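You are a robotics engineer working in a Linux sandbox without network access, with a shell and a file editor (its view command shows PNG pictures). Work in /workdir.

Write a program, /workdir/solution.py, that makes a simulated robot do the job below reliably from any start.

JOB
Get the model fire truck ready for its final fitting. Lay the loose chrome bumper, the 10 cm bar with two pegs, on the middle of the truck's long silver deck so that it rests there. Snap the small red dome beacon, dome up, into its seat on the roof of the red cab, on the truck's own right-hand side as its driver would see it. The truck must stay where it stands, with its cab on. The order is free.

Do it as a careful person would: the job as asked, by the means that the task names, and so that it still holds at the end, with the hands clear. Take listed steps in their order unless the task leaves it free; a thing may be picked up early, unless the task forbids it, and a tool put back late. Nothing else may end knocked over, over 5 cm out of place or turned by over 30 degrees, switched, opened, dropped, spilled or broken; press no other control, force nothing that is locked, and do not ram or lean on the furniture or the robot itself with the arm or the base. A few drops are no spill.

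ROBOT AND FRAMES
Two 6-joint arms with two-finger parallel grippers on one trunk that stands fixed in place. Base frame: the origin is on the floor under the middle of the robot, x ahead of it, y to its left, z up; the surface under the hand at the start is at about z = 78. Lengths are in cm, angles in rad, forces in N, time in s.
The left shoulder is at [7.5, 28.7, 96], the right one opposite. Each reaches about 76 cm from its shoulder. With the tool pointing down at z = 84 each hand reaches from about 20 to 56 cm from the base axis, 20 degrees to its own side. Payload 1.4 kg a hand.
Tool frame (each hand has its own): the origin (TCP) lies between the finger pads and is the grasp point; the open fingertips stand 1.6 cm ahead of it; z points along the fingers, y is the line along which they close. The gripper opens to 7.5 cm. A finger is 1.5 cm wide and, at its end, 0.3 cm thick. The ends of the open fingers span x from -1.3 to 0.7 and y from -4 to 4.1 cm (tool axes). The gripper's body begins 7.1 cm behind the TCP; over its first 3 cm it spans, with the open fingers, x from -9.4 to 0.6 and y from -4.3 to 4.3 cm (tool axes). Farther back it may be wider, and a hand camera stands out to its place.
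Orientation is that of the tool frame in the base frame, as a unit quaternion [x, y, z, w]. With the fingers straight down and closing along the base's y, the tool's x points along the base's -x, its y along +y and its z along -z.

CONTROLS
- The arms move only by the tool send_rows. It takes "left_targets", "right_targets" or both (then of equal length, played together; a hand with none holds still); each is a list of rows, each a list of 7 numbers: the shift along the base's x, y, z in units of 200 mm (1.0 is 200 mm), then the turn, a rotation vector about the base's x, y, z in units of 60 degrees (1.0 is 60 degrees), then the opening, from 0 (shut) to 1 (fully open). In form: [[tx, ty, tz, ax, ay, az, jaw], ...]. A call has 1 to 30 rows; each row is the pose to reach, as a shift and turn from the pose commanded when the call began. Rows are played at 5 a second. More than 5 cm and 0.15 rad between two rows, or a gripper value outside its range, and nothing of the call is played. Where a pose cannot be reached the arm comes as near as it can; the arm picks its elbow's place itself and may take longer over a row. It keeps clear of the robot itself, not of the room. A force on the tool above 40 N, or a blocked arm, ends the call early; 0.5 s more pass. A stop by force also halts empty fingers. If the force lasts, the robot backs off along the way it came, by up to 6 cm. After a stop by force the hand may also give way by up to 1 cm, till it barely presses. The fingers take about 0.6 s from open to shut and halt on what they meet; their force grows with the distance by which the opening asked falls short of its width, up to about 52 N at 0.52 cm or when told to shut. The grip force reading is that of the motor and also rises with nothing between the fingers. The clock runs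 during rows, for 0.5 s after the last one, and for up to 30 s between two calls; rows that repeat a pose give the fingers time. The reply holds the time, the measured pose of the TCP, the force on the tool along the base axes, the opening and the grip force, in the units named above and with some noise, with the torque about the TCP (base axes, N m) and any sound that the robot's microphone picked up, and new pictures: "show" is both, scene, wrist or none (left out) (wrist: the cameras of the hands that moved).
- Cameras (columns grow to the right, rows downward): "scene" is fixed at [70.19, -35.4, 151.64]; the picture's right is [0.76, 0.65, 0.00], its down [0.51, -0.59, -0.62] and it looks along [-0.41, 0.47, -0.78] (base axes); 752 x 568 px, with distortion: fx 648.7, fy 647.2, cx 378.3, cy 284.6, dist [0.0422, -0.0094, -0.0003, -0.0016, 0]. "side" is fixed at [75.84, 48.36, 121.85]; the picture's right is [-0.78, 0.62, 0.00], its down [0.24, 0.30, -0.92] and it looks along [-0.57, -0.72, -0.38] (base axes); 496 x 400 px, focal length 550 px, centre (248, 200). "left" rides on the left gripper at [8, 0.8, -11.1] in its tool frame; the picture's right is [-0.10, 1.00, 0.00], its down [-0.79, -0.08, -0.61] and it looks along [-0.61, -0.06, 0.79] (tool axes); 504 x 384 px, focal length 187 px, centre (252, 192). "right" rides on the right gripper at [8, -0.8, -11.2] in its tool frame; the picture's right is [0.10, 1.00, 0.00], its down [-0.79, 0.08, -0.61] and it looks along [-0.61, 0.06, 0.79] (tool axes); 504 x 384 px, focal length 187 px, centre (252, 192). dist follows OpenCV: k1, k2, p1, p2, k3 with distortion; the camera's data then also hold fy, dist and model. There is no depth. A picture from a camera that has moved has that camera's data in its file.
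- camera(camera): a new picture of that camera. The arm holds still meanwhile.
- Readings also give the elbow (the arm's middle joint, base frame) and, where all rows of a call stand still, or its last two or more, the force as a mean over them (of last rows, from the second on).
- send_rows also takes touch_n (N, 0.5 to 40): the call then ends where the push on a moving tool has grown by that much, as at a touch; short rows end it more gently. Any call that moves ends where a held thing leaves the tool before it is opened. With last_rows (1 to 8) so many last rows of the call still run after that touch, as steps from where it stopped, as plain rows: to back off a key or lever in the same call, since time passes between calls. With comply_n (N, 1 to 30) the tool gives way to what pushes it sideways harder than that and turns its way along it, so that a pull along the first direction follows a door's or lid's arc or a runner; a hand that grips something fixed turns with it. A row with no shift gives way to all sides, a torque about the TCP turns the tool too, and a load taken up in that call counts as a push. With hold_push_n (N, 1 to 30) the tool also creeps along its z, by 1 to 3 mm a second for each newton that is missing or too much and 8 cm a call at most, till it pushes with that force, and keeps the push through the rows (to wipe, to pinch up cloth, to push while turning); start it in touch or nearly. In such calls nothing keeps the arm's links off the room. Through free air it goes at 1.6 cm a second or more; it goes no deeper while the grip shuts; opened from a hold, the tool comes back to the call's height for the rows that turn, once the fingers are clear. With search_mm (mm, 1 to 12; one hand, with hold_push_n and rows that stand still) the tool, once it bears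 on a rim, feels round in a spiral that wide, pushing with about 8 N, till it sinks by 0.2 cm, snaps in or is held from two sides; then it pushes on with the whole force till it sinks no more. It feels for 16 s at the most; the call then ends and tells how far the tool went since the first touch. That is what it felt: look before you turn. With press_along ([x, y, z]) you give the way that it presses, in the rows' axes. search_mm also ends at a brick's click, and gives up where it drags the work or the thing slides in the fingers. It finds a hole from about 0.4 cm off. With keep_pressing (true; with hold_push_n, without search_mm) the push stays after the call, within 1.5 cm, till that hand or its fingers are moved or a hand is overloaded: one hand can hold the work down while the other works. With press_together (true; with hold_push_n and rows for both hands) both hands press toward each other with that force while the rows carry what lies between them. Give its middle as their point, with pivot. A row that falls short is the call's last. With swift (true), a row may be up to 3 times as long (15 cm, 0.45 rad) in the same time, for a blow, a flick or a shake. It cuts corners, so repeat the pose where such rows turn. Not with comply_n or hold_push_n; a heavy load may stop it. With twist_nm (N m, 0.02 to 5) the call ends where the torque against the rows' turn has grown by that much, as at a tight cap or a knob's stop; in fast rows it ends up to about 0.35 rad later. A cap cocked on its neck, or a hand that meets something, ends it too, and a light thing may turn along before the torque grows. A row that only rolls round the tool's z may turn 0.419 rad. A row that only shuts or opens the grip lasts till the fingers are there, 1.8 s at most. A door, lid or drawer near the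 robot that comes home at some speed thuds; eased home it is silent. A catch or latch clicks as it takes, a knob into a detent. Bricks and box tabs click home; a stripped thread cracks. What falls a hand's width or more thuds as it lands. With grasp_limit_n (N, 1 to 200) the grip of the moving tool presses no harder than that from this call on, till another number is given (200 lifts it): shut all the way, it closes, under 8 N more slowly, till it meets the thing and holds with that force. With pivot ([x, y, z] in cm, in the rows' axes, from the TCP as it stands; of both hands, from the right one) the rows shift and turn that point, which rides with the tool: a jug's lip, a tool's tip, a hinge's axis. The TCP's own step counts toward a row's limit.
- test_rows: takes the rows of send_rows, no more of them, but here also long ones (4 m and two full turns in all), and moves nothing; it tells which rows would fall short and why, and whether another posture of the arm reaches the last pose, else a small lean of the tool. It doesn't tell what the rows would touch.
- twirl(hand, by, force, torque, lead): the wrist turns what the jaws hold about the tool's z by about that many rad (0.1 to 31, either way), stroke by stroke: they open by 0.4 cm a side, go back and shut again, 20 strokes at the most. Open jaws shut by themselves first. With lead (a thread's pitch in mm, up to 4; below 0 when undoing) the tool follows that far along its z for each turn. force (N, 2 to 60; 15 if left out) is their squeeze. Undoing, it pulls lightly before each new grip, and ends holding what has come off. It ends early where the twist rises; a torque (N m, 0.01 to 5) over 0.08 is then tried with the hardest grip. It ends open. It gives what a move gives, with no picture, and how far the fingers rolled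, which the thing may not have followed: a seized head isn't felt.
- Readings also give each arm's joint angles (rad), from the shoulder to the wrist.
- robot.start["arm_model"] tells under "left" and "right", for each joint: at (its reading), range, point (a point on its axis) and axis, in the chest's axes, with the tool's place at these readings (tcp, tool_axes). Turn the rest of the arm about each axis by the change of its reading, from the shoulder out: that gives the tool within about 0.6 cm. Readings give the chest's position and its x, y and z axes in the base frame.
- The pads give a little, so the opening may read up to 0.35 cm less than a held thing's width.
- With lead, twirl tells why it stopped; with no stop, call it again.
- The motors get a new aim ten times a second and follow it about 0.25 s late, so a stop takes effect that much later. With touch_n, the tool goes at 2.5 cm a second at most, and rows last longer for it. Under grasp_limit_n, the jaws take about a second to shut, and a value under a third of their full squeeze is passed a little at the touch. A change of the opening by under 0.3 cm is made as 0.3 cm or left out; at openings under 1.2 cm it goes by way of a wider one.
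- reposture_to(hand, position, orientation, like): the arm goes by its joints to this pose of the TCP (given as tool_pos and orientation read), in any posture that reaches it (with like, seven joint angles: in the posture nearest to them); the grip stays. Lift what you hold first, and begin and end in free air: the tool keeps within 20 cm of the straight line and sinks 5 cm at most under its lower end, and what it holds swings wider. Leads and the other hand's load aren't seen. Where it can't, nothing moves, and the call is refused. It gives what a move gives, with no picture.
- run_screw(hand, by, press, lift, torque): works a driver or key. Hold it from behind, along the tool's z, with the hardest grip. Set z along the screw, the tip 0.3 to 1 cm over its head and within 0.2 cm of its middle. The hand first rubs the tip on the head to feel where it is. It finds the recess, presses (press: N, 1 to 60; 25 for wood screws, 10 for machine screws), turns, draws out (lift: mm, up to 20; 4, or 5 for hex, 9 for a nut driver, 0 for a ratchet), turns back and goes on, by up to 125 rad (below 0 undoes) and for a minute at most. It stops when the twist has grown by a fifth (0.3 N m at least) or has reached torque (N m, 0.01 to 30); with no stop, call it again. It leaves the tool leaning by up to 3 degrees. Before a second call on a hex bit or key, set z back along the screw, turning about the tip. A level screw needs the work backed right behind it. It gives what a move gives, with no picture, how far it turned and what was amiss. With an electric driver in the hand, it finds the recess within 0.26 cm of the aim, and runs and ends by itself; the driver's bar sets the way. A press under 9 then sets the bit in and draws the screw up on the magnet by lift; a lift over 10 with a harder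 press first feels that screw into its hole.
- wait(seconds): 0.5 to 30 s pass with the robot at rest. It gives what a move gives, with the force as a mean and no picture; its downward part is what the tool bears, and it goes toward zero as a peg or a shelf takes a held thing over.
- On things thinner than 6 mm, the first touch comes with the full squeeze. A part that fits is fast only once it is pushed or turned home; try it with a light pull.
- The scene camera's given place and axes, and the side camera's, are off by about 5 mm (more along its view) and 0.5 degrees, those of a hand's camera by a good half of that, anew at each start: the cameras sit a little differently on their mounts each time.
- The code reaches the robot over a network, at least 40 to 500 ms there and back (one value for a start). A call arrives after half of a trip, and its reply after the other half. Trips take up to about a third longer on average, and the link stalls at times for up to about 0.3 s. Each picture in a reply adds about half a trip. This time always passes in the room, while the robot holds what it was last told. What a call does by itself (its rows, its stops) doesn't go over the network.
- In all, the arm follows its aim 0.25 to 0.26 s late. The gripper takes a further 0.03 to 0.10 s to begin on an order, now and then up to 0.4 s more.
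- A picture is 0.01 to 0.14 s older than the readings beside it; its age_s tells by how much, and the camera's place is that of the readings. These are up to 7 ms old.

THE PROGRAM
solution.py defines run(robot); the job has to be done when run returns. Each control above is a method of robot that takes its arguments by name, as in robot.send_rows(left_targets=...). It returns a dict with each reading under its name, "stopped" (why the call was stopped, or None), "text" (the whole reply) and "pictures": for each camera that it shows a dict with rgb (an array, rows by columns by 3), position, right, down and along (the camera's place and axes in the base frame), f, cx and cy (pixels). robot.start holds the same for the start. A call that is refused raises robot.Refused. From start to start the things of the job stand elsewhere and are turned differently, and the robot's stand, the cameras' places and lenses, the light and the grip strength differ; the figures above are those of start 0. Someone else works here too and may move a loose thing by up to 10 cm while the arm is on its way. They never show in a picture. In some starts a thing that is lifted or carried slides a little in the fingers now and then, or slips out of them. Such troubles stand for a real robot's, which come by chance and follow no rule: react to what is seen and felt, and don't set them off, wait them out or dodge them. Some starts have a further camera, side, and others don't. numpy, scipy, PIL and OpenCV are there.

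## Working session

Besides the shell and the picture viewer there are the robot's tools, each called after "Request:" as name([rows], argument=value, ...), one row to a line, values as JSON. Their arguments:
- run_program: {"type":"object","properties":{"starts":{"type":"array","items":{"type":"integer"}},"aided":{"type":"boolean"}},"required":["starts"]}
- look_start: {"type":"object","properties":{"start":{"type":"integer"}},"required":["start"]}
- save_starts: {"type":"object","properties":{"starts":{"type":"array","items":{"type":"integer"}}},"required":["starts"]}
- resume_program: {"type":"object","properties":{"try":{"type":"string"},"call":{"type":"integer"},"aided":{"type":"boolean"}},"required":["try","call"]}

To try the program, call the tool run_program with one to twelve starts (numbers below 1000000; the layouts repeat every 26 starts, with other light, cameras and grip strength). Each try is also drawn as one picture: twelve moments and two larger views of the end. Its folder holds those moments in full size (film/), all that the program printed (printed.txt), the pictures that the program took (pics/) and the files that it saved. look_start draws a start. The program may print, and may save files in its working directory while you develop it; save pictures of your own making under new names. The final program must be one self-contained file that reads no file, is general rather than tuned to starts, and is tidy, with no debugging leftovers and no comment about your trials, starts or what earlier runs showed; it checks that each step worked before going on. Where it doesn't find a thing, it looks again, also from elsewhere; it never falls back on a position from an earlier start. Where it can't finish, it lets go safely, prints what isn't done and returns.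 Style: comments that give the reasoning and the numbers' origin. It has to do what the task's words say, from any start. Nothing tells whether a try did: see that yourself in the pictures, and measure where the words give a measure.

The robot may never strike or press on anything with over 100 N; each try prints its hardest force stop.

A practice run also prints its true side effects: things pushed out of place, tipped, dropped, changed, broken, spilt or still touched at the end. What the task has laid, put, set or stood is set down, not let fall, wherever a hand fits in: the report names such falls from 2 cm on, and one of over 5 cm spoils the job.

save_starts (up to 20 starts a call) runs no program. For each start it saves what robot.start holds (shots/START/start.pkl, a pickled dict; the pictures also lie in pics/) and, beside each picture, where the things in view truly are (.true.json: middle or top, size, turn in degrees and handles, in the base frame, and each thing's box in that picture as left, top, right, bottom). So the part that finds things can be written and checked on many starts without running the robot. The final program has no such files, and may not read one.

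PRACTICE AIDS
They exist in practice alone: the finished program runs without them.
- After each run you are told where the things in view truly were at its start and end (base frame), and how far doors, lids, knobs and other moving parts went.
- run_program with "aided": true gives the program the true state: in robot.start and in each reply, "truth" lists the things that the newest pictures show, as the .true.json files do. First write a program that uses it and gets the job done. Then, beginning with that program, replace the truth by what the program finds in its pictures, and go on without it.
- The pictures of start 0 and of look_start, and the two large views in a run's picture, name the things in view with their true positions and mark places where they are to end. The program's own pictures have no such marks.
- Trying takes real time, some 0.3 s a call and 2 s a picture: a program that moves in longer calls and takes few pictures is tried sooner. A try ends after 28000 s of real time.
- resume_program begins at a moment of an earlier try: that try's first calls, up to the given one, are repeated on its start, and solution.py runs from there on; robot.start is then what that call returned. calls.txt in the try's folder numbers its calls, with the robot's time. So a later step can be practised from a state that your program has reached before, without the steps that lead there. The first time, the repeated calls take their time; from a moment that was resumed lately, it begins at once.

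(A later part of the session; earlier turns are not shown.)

Request:
run_program(starts=[104,105,106,108,109,110,112,113,114,115], aided=true)

```text
start 104: the program ran to its end; ended at 163 s after 100 calls; force stops 0; side effects: none; picture: runs/061_start104/film.png
truly, at the start (base frame, cm): chrome bumper middle [51.4, -10.1, 79.4], turned 105.0 degrees; truck deck top [40.2, -13.8, 83.8], turned -90.0 degrees; truck cab middle [40.0, 4.8, 83.8], turned -90.0 degrees; model fire truck middle [39.9, -12.9, 82.1], turned -90.0 degrees; rear left wheel middle [36.5, -25.4, 80.1], turned to -0.0 degrees (shut 0.0, open 360.0); front left wheel middle [35.8, 2.5, 80.1], turned to -0.0 degrees (shut 0.0, open 360.0); boom rest middle [40.0, -2.7, 85.1], turned -90.0 degrees; rear right wheel middle [43.4, -25.4, 80.1], turned to -0.0 degrees (shut 0.0, open 360.0); front right wheel middle [44.2, 2.5, 80.1], turned to -0.0 degrees (shut 0.0, open 360.0); roof beacon middle [52.0, 2.0, 78.6], turned -90.0 degrees
truly, at the end (base frame, cm): chrome bumper middle [40.5, -14.0, 85.0], turned -180.0 degrees; truck deck top [40.2, -14.0, 83.8], turned -90.0 degrees; truck cab middle [39.9, 4.4, 83.8], turned -89.0 degrees; rear left wheel middle [36.5, -25.6, 80.1], turned to 5.7 degrees (shut 0.0, open 360.0); rear right wheel middle [43.4, -25.6, 80.1], turned to 5.7 degrees (shut 0.0, open 360.0); model fire truck middle [39.9, -13.1, 82.1], turned -90.0 degrees; roof beacon middle [42.5, 4.9, 87.7], turned -71.0 degrees; boom rest middle [40.0, -2.9, 85.1], turned -90.0 degrees; clothes peg leg middle [57.1, 54.0, 79.0], turned to -0.0 degrees (shut 0.0, open 14.0); clothes peg middle [57.0, 53.5, 78.4], turned -95.0 degrees; front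 left wheel middle [35.8, 2.3, 80.1], turned to 5.6 degrees (shut 0.0, open 360.0)
truly, parts that move: rear left wheel turns from 0 (shut) to 360 (open) degrees: -0 at the start, -0 to 5.8 on the way, 5.7 at the end; front left wheel turns from 0 (shut) to 360 (open) degrees: -0 at the start, -0 to 5.8 on the way, 5.6 at the end; rear right wheel turns from 0 (shut) to 360 (open) degrees: -0 at the start, -0 to 5.8 on the way, 5.7 at the end; front right wheel turns from 0 (shut) to 360 (open) degrees: -0 at the start, -0 to 5.7 on the way, 5.6 at the end; clothes peg leg turns from 0 (shut) to 14 (open) degrees: -0 at the start, -0 to -0 on the way, -0 at the end; magnifier head turns from -15 (shut) to 60 (open) degrees: -0 at the start, -0 to -0 on the way, -0 at the end
   #67 heard: snap

start 105: the program ran to its end; ended at 231 s after 102 calls; force stops 0; side effects: none; picture: runs/061_start105/film.png
truly, at the start (base frame, cm): chrome bumper middle [56.3, -9.4, 79.2], turned 9.0 degrees; truck deck top [45.2, -8.8, 83.8], turned -90.0 degrees; truck cab middle [45.0, 9.8, 83.8], turned -90.0 degrees; front left wheel middle [40.8, 7.5, 80.1], turned to -0.0 degrees (shut 0.0, open 360.0); boom rest middle [45.0, 2.3, 85.1], turned -90.0 degrees; model fire truck middle [44.9, -7.9, 82.1], turned -90.0 degrees; front right wheel middle [49.2, 7.5, 80.1], turned to -0.0 degrees (shut 0.0, open 360.0); rear left wheel middle [41.5, -20.4, 80.1], turned to -0.0 degrees (shut 0.0, open 360.0); roof beacon middle [57.0, 7.0, 78.6], turned -90.0 degrees; rear right wheel middle [48.4, -20.4, 80.1], turned to -0.0 degrees (shut 0.0, open 360.0)
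truly, at the end (base frame, cm): chrome bumper middle [53.1, -0.3, 79.2], turned 9.0 degrees; truck deck top [45.2, -8.8, 83.8], turned -90.0 degrees; truck cab middle [44.9, 9.8, 83.8], turned -89.0 degrees; rear left wheel middle [41.6, -20.4, 80.1], turned to -1.1 degrees (shut 0.0, open 360.0); rear right wheel middle [48.5, -20.4, 80.1], turned to -1.1 degrees (shut 0.0, open 360.0); roof beacon middle [47.5, 10.3, 87.7], turned -71.0 degrees; front left wheel middle [40.8, 7.5, 80.1], turned to -0.9 degrees (shut 0.0, open 360.0); boom rest middle [45.0, 2.4, 85.1], turned -90.0 degrees
truly, parts that move: front left wheel turns from 0 (shut) to 360 (open) degrees: -0 at the start, -1 to 0.4 on the way, -0.9 at the end; front right wheel turns from 0 (shut) to 360 (open) degrees: -0 at the start, -1.2 to 0.4 on the way, -1.1 at the end; rear left wheel turns from 0 (shut) to 360 (open) degrees: -0 at the start, -1.1 to 0.4 on the way, -1.1 at the end; rear right wheel turns from 0 (shut) to 360 (open) degrees: -0 at the start, -1.1 to 0.4 on the way, -1.1 at the end; magnifier head turns from -15 (shut) to 60 (open) degrees: -0 at the start, -0 to -0 on the way, -0 at the end
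   #61 heard: snap
lay_bumper: the bumper is not in the fingers
lay_bumper: the bumper is not where it was
lay_bumper: the bumper is not where it was
Not done: the bumper is not on the deck

start 106: the program ran to its end; ended at 1698 s after 1033 calls; force stops 0; side effects: none; picture: runs/061_start106/film.png
truly, at the start (base frame, cm): chrome bumper middle [52.1, -7.6, 79.4], turned 147.0 degrees; truck deck top [40.2, -8.8, 83.8], turned -90.0 degrees; truck cab middle [40.0, 9.8, 83.8], turned -90.0 degrees; boom rest middle [40.0, 2.3, 85.1], turned -90.0 degrees; front left wheel middle [35.8, 7.5, 80.1], turned to -0.0 degrees (shut 0.0, open 360.0); model fire truck middle [39.9, -7.9, 82.1], turned -90.0 degrees; front right wheel middle [44.2, 7.5, 80.1], turned to -0.0 degrees (shut 0.0, open 360.0); rear left wheel middle [36.5, -20.4, 80.1], turned to -0.0 degrees (shut 0.0, open 360.0); roof beacon middle [52.0, 7.0, 78.6], turned -90.0 degrees; rear right wheel middle [43.4, -20.4, 80.1], turned to -0.0 degrees (shut 0.0, open 360.0); wax tin middle [60.5, -48.0, 78.7], turned -90.0 degrees; dusting brush middle [55.7, -68.4, 78.5], turned -89.0 degrees; cement brush middle [59.5, -66.1, 78.3], turned -92.0 degrees
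truly, at the end (base frame, cm): chrome bumper middle [40.4, -8.6, 85.0], turned -180.0 degrees; truck deck top [40.1, -9.0, 83.8], turned -90.0 degrees; truck cab middle [39.6, 9.7, 83.8], turned -89.0 degrees; rear left wheel middle [36.6, -20.7, 80.1], turned to 5.8 degrees (shut 0.0, open 360.0); rear right wheel middle [43.5, -20.6, 80.1], turned to 5.5 degrees (shut 0.0, open 360.0); front right wheel middle [44.0, 7.3, 80.1], turned to 5.5 degrees (shut 0.0, open 360.0); model fire truck middle [39.9, -8.2, 82.1], turned -90.0 degrees; boom rest middle [39.9, 2.1, 85.1], turned -90.0 degrees; wax tin middle [60.5, -48.0, 78.7], turned -90.0 degrees
truly, parts that move: front left wheel turns from 0 (shut) to 360 (open) degrees: -0 at the start, -0 to 5.8 on the way, 5.6 at the end; front right wheel turns from 0 (shut) to 360 (open) degrees: -0 at the start, -0 to 5.8 on the way, 5.5 at the end; rear left wheel turns from 0 (shut) to 360 (open) degrees: -0 at the start, -0 to 5.8 on the way, 5.8 at the end; rear right wheel turns from 0 (shut) to 360 (open) degrees: -0 at the start, -0 to 5.8 on the way, 5.5 at the end; clothes peg leg turns from 0 (shut) to 14 (open) degrees: -0 at the start, -0 to -0 on the way, -0 at the end
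seat_beacon: the beacon doesn't snap in
seat_beacon: the beacon doesn't snap in
seat_beacon: the beacon doesn't snap in
Not done: the beacon is not in its seat

start 108: the program ran to its end; ended at 273 s after 172 calls; force stops 0; side effects: none; picture: runs/061_start108/film.png
truly, at the start (base frame, cm): chrome bumper middle [55.8, -24.8, 79.2], turned 24.0 degrees; truck deck top [45.2, -8.8, 83.8], turned -90.0 degrees; truck cab middle [45.0, 9.8, 83.8], turned -90.0 degrees; front left wheel middle [40.8, 7.5, 80.1], turned to -0.0 degrees (shut 0.0, open 360.0); boom rest middle [45.0, 2.3, 85.1], turned -90.0 degrees; model fire truck middle [44.9, -7.9, 82.1], turned -90.0 degrees; front right wheel middle [49.2, 7.5, 80.1], turned to -0.0 degrees (shut 0.0, open 360.0); rear left wheel middle [41.5, -20.4, 80.1], turned to -0.0 degrees (shut 0.0, open 360.0); roof beacon middle [57.0, 7.0, 78.6], turned -90.0 degrees; rear right wheel middle [48.4, -20.4, 80.1], turned to -0.0 degrees (shut 0.0, open 360.0)
truly, at the end (base frame, cm): chrome bumper middle [45.5, -8.2, 85.0], turned 2.0 degrees; truck deck top [45.2, -8.6, 83.8], turned -90.0 degrees; truck cab middle [44.9, 10.0, 83.8], turned -89.0 degrees; rear left wheel middle [41.6, -20.2, 80.1], turned to -5.6 degrees (shut 0.0, open 360.0); rear right wheel middle [48.5, -20.2, 80.1], turned to -5.6 degrees (shut 0.0, open 360.0); roof beacon middle [47.5, 10.5, 87.7], turned -70.0 degrees; front left wheel middle [40.8, 7.7, 80.1], turned to -5.5 degrees (shut 0.0, open 360.0)
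truly, parts that move: front left wheel turns from 0 (shut) to 360 (open) degrees: -0 at the start, -5.6 to -0 on the way, -5.5 at the end; front right wheel turns from 0 (shut) to 360 (open) degrees: -0 at the start, -5.6 to -0 on the way, -5.6 at the end; rear left wheel turns from 0 (shut) to 360 (open) degrees: -0 at the start, -5.6 to -0 on the way, -5.6 at the end; rear right wheel turns from 0 (shut) to 360 (open) degrees: -0 at the start, -5.7 to -0 on the way, -5.6 at the end; boom turns from 0 (shut) to 45 (open) degrees: 0 at the start, 0 to 0 on the way, 0 at the end
   #135 heard: snap

start 109: the program ran to its end; ended at 179 s after 116 calls; force stops 0; side effects: none; picture: runs/061_start109/film.png
truly, at the start (base frame, cm): chrome bumper middle [51.8, -8.2, 79.4], turned 76.0 degrees; truck deck top [40.2, -3.8, 83.8], turned -90.0 degrees; truck cab middle [40.0, 14.8, 83.8], turned -90.0 degrees; boom rest middle [40.0, 7.3, 85.1], turned -90.0 degrees; front left wheel middle [35.8, 12.5, 80.1], turned to -0.0 degrees (shut 0.0, open 360.0); front right wheel middle [44.2, 12.5, 80.1], turned to -0.0 degrees (shut 0.0, open 360.0); model fire truck middle [39.9, -2.9, 82.1], turned -90.0 degrees; roof beacon middle [52.0, 12.0, 78.6], turned -90.0 degrees; rear left wheel middle [36.5, -15.4, 80.1], turned to -0.0 degrees (shut 0.0, open 360.0); rear right wheel middle [43.4, -15.4, 80.1], turned to -0.0 degrees (shut 0.0, open 360.0); wax tin middle [60.5, -43.0, 78.7], turned -90.0 degrees; dusting brush middle [55.7, -63.4, 78.5], turned -89.0 degrees; cement brush middle [59.5, -61.1, 78.3], turned -92.0 degrees; wide paint brush middle [63.0, -61.2, 78.4], turned -86.0 degrees
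truly, at the end (base frame, cm): chrome bumper middle [40.7, -4.1, 85.0], turned 180.0 degrees; truck deck top [40.2, -4.0, 83.8], turned -90.0 degrees; truck cab middle [39.8, 14.4, 83.8], turned -89.0 degrees; rear left wheel middle [36.5, -15.6, 80.1], turned to 5.6 degrees (shut 0.0, open 360.0); roof beacon middle [42.4, 14.8, 87.7], turned -66.0 degrees; front left wheel middle [35.8, 12.3, 80.1], turned to 5.6 degrees (shut 0.0, open 360.0); rear right wheel middle [43.4, -15.6, 80.1], turned to 5.6 degrees (shut 0.0, open 360.0); boom rest middle [40.0, 7.1, 85.1], turned -90.0 degrees; front right wheel middle [44.2, 12.3, 80.1], turned to 5.6 degrees (shut 0.0, open 360.0); wax tin middle [60.5, -43.0, 78.7], turned -90.0 degrees
truly, parts that move: front left wheel turns from 0 (shut) to 360 (open) degrees: -0 at the start, -0 to 5.8 on the way, 5.6 at the end; front right wheel turns from 0 (shut) to 360 (open) degrees: -0 at the start, -0 to 5.8 on the way, 5.6 at the end; rear left wheel turns from 0 (shut) to 360 (open) degrees: -0 at the start, -0 to 5.6 on the way, 5.6 at the end; rear right wheel turns from 0 (shut) to 360 (open) degrees: -0 at the start, -0 to 5.8 on the way, 5.6 at the end
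   #78 heard: snap

start 110: the program ran to its end; ended at 1368 s after 863 calls; force stops 0; side effects: none; picture: runs/061_start110/film.png
truly, at the start (base frame, cm): chrome bumper middle [58.6, -26.6, 79.3], turned -3.0 degrees; truck deck top [45.2, -8.8, 83.8], turned -90.0 degrees; truck cab middle [45.0, 9.8, 83.8], turned -90.0 degrees; front left wheel middle [40.8, 7.5, 80.1], turned to -0.0 degrees (shut 0.0, open 360.0); boom rest middle [45.0, 2.3, 85.1], turned -90.0 degrees; model fire truck middle [44.9, -7.9, 82.1], turned -90.0 degrees; front right wheel middle [49.2, 7.5, 80.1], turned to -0.0 degrees (shut 0.0, open 360.0); rear left wheel middle [41.5, -20.4, 80.1], turned to -0.0 degrees (shut 0.0, open 360.0); roof beacon middle [57.0, 7.0, 78.6], turned -90.0 degrees; rear right wheel middle [48.4, -20.4, 80.1], turned to -0.0 degrees (shut 0.0, open 360.0)
truly, at the end (base frame, cm): chrome bumper middle [45.2, -9.1, 85.0], turned 1.0 degrees; truck deck top [45.2, -9.0, 83.8], turned -90.0 degrees; truck cab middle [44.7, 9.7, 83.8], turned -88.0 degrees; rear left wheel middle [41.6, -20.6, 80.1], turned to 5.8 degrees (shut 0.0, open 360.0); rear right wheel middle [48.5, -20.6, 80.1], turned to 4.8 degrees (shut 0.0, open 360.0); roof beacon middle [47.3, 10.1, 87.7], turned -45.0 degrees; model fire truck middle [44.9, -8.1, 82.1], turned -90.0 degrees
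truly, parts that move: front left wheel turns from 0 (shut) to 360 (open) degrees: -0 at the start, -0 to 5.8 on the way, 5.5 at the end; front right wheel turns from 0 (shut) to 360 (open) degrees: -0 at the start, -0 to 5.7 on the way, 5.5 at the end; rear left wheel turns from 0 (shut) to 360 (open) degrees: -0 at the start, -0 to 5.8 on the way, 5.8 at the end; rear right wheel turns from 0 (shut) to 360 (open) degrees: -0 at the start, -0 to 5.7 on the way, 4.8 at the end; magnifier head turns from -15 (shut) to 60 (open) degrees: -0 at the start, -0 to -0 on the way, -0 at the end
seat_beacon: the beacon doesn't snap in
seat_beacon: the beacon doesn't snap in
   #815 heard: snap
lay_bumper: the right hand can't reach far enough

start 112: the program ran to its end; ended at 165 s after 103 calls; force stops 0; side effects: none; picture: runs/061_start112/film.png
truly, at the start (base frame, cm): chrome bumper middle [57.3, -5.2, 79.2], turned -8.0 degrees; truck deck top [45.2, -8.8, 83.8], turned -90.0 degrees; truck cab middle [45.0, 9.8, 83.8], turned -90.0 degrees; front left wheel middle [40.8, 7.5, 80.1], turned to -0.0 degrees (shut 0.0, open 360.0); boom rest middle [45.0, 2.4, 85.1], turned -90.0 degrees; front right wheel middle [49.2, 7.5, 80.1], turned to -0.0 degrees (shut 0.0, open 360.0); model fire truck middle [44.9, -7.9, 82.1], turned -90.0 degrees; roof beacon middle [57.0, 7.0, 78.6], turned -90.0 degrees; rear left wheel middle [41.5, -20.4, 80.1], turned to -0.0 degrees (shut 0.0, open 360.0); rear right wheel middle [48.4, -20.4, 80.1], turned to -0.0 degrees (shut 0.0, open 360.0); wax tin middle [65.5, -48.0, 78.7], turned -90.0 degrees
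truly, at the end (base frame, cm): chrome bumper middle [46.3, -9.0, 85.0], turned 0.0 degrees; truck deck top [45.2, -9.0, 83.8], turned -90.0 degrees; truck cab middle [44.8, 9.7, 83.8], turned -89.0 degrees; rear left wheel middle [41.5, -20.6, 80.1], turned to 5.5 degrees (shut 0.0, open 360.0); rear right wheel middle [48.4, -20.6, 80.1], turned to 6.0 degrees (shut 0.0, open 360.0); roof beacon middle [47.4, 10.1, 87.7], turned -71.0 degrees; front left wheel middle [40.8, 7.3, 80.1], turned to 5.4 degrees (shut 0.0, open 360.0); model fire truck middle [44.9, -8.1, 82.1], turned -90.0 degrees
truly, parts that move: front left wheel turns from 0 (shut) to 360 (open) degrees: -0 at the start, -0 to 6.2 on the way, 5.4 at the end; front right wheel turns from 0 (shut) to 360 (open) degrees: -0 at the start, -0 to 6 on the way, 5.8 at the end; rear left wheel turns from 0 (shut) to 360 (open) degrees: -0 at the start, -0 to 5.5 on the way, 5.5 at the end; rear right wheel turns from 0 (shut) to 360 (open) degrees: -0 at the start, -0 to 6.3 on the way, 6 at the end; magnifier head turns from -15 (shut) to 60 (open) degrees: -0 at the start, -0 to -0 on the way, -0 at the end
   #64 heard: snap

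start 113: the program ran to its end; ended at 140 s after 80 calls; force stops 0; side effects: none; picture: runs/061_start113/film.png
truly, at the start (base frame, cm): chrome bumper middle [52.1, -12.0, 79.4], turned 139.0 degrees; truck deck top [40.2, -3.8, 83.8], turned -90.0 degrees; truck cab middle [40.0, 14.8, 83.8], turned -90.0 degrees; front left wheel middle [35.8, 12.5, 80.1], turned to -0.0 degrees (shut 0.0, open 360.0); boom rest middle [40.0, 7.3, 85.1], turned -90.0 degrees; front right wheel middle [44.2, 12.5, 80.1], turned to -0.0 degrees (shut 0.0, open 360.0); model fire truck middle [39.9, -2.9, 82.1], turned -90.0 degrees; roof beacon middle [52.0, 12.0, 78.6], turned -90.0 degrees; rear left wheel middle [36.5, -15.4, 80.1], turned to -0.0 degrees (shut 0.0, open 360.0); wax tin middle [60.5, -43.0, 78.7], turned -90.0 degrees; dusting brush middle [55.7, -63.4, 78.5], turned -89.0 degrees; cement brush middle [59.5, -61.1, 78.3], turned -92.0 degrees; wide paint brush middle [63.0, -61.2, 78.4], turned -86.0 degrees
truly, at the end (base frame, cm): chrome bumper middle [40.3, -3.7, 85.0], turned 180.0 degrees; truck deck top [40.2, -4.0, 83.8], turned -90.0 degrees; truck cab middle [39.9, 14.7, 83.8], turned -89.0 degrees; roof beacon middle [42.5, 15.1, 87.7], turned -71.0 degrees; rear left wheel middle [36.5, -15.6, 80.1], turned to 5.6 degrees (shut 0.0, open 360.0); front left wheel middle [35.8, 12.3, 80.1], turned to 5.5 degrees (shut 0.0, open 360.0); boom rest middle [40.0, 7.1, 85.1], turned -90.0 degrees; front right wheel middle [44.2, 12.3, 80.1], turned to 5.7 degrees (shut 0.0, open 360.0); wax tin middle [60.5, -43.0, 78.7], turned -90.0 degrees
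truly, parts that move: front left wheel turns from 0 (shut) to 360 (open) degrees: -0 at the start, -0 to 5.6 on the way, 5.5 at the end; front right wheel turns from 0 (shut) to 360 (open) degrees: -0 at the start, -0 to 5.7 on the way, 5.7 at the end; rear left wheel turns from 0 (shut) to 360 (open) degrees: -0 at the start, -0 to 5.6 on the way, 5.6 at the end; magnifier head turns from -15 (shut) to 60 (open) degrees: -0 at the start, -0 to -0 on the way, -0 at the end; boom extension slides from 0 (shut) to 150 (open) mm: 0 at the start, 0 to 0 on the way, 0 at the end; boom turns from 0 (shut) to 45 (open) degrees: 0 at the start, 0 to 0 on the way, 0 at the end; rear right wheel turns from 0 (shut) to 360 (open) degrees: 5.6 at the start, 5.6 to 5.6 on the way, 5.6 at the end
   #40 heard: snap

start 114: the program ran to its end; ended at 265 s after 153 calls; force stops 0; side effects: none; picture: runs/061_start114/film.png
truly, at the start (base frame, cm): chrome bumper middle [57.3, -10.0, 79.3], turned 146.0 degrees; truck deck top [45.2, -8.8, 83.8], turned -90.0 degrees; truck cab middle [45.0, 9.8, 83.8], turned -90.0 degrees; front left wheel middle [40.8, 7.5, 80.1], turned to -0.0 degrees (shut 0.0, open 360.0); boom rest middle [45.0, 2.3, 85.1], turned -90.0 degrees; front right wheel middle [49.2, 7.5, 80.1], turned to -0.0 degrees (shut 0.0, open 360.0); model fire truck middle [44.9, -7.9, 82.1], turned -90.0 degrees; rear left wheel middle [41.5, -20.4, 80.1], turned to -0.0 degrees (shut 0.0, open 360.0); rear right wheel middle [48.4, -20.4, 80.1], turned to -0.0 degrees (shut 0.0, open 360.0); roof beacon middle [57.0, 7.0, 78.6], turned -90.0 degrees; wax tin middle [65.5, -48.0, 78.7], turned -90.0 degrees
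truly, at the end (base frame, cm): chrome bumper middle [57.3, -10.0, 79.3], turned 146.0 degrees; truck deck top [45.2, -9.0, 83.8], turned -90.0 degrees; truck cab middle [45.1, 9.5, 83.8], turned -90.0 degrees; rear left wheel middle [41.5, -20.6, 80.1], turned to 5.5 degrees (shut 0.0, open 360.0); rear right wheel middle [48.4, -20.6, 80.1], turned to 5.7 degrees (shut 0.0, open 360.0); roof beacon middle [47.7, 9.9, 87.7], turned -71.0 degrees; front left wheel middle [40.8, 7.3, 80.1], turned to 5.6 degrees (shut 0.0, open 360.0); model fire truck middle [44.9, -8.1, 82.1], turned -90.0 degrees
truly, parts that move: front left wheel turns from 0 (shut) to 360 (open) degrees: -0 at the start, -0 to 5.7 on the way, 5.6 at the end; front right wheel turns from 0 (shut) to 360 (open) degrees: -0 at the start, -0 to 5.7 on the way, 5.6 at the end; rear left wheel turns from 0 (shut) to 360 (open) degrees: -0 at the start, -0 to 5.5 on the way, 5.5 at the end; rear right wheel turns from 0 (shut) to 360 (open) degrees: -0 at the start, -0 to 5.8 on the way, 5.7 at the end; magnifier head turns from -15 (shut) to 60 (open) degrees: -0 at the start, -0 to -0 on the way, -0 at the end
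   #121 heard: snap
lay_bumper: the bumper is not where it was
lay_bumper: the bumper is not where it was
lay_bumper: the bumper is not where it was
Not done: the bumper is not on the deck

start 115: the program ran to its end; ended at 183 s after 100 calls; force stops 0; side effects: none; picture: runs/061_start115/film.png
truly, at the start (base frame, cm): chrome bumper middle [51.5, -19.3, 79.2], turned -30.0 degrees; truck deck top [40.2, -3.8, 83.8], turned -90.0 degrees; truck cab middle [40.0, 14.8, 83.8], turned -90.0 degrees; boom rest middle [40.0, 7.4, 85.1], turned -90.0 degrees; front left wheel middle [35.8, 12.5, 80.1], turned to -0.0 degrees (shut 0.0, open 360.0); model fire truck middle [39.9, -2.9, 82.1], turned -90.0 degrees; roof beacon middle [52.0, 12.0, 78.6], turned -90.0 degrees; rear left wheel middle [36.5, -15.4, 80.1], turned to -0.0 degrees (shut 0.0, open 360.0); wax tin middle [60.5, -43.0, 78.7], turned -90.0 degrees; dusting brush middle [55.7, -63.4, 78.5], turned -89.0 degrees; cement brush middle [59.5, -61.1, 78.3], turned -92.0 degrees; wide paint brush middle [63.0, -61.2, 78.4], turned -86.0 degrees
truly, at the end (base frame, cm): chrome bumper middle [40.6, -3.7, 85.0], turned 1.0 degrees; truck deck top [40.2, -4.2, 83.8], turned -90.0 degrees; truck cab middle [40.1, 14.5, 83.8], turned -90.0 degrees; roof beacon middle [42.7, 14.8, 87.7], turned -71.0 degrees; rear left wheel middle [36.6, -15.8, 80.1], turned to 10.1 degrees (shut 0.0, open 360.0); front left wheel middle [35.8, 12.1, 80.1], turned to 10.1 degrees (shut 0.0, open 360.0); boom rest middle [40.0, 7.0, 85.1], turned -90.0 degrees; wax tin middle [60.5, -43.0, 78.7], turned -90.0 degrees
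truly, parts that move: front left wheel turns from 0 (shut) to 360 (open) degrees: -0 at the start, -0 to 10.1 on the way, 10.1 at the end; rear left wheel turns from 0 (shut) to 360 (open) degrees: -0 at the start, -0 to 10.1 on the way, 10.1 at the end; front right wheel turns from 0 (shut) to 360 (open) degrees: 5.6 at the start, 5.6 to 5.6 on the way, 5.6 at the end; rear right wheel turns from 0 (shut) to 360 (open) degrees: 5.6 at the start, 5.6 to 10.1 on the way, 10.1 at the end
   #56 heard: snap
```

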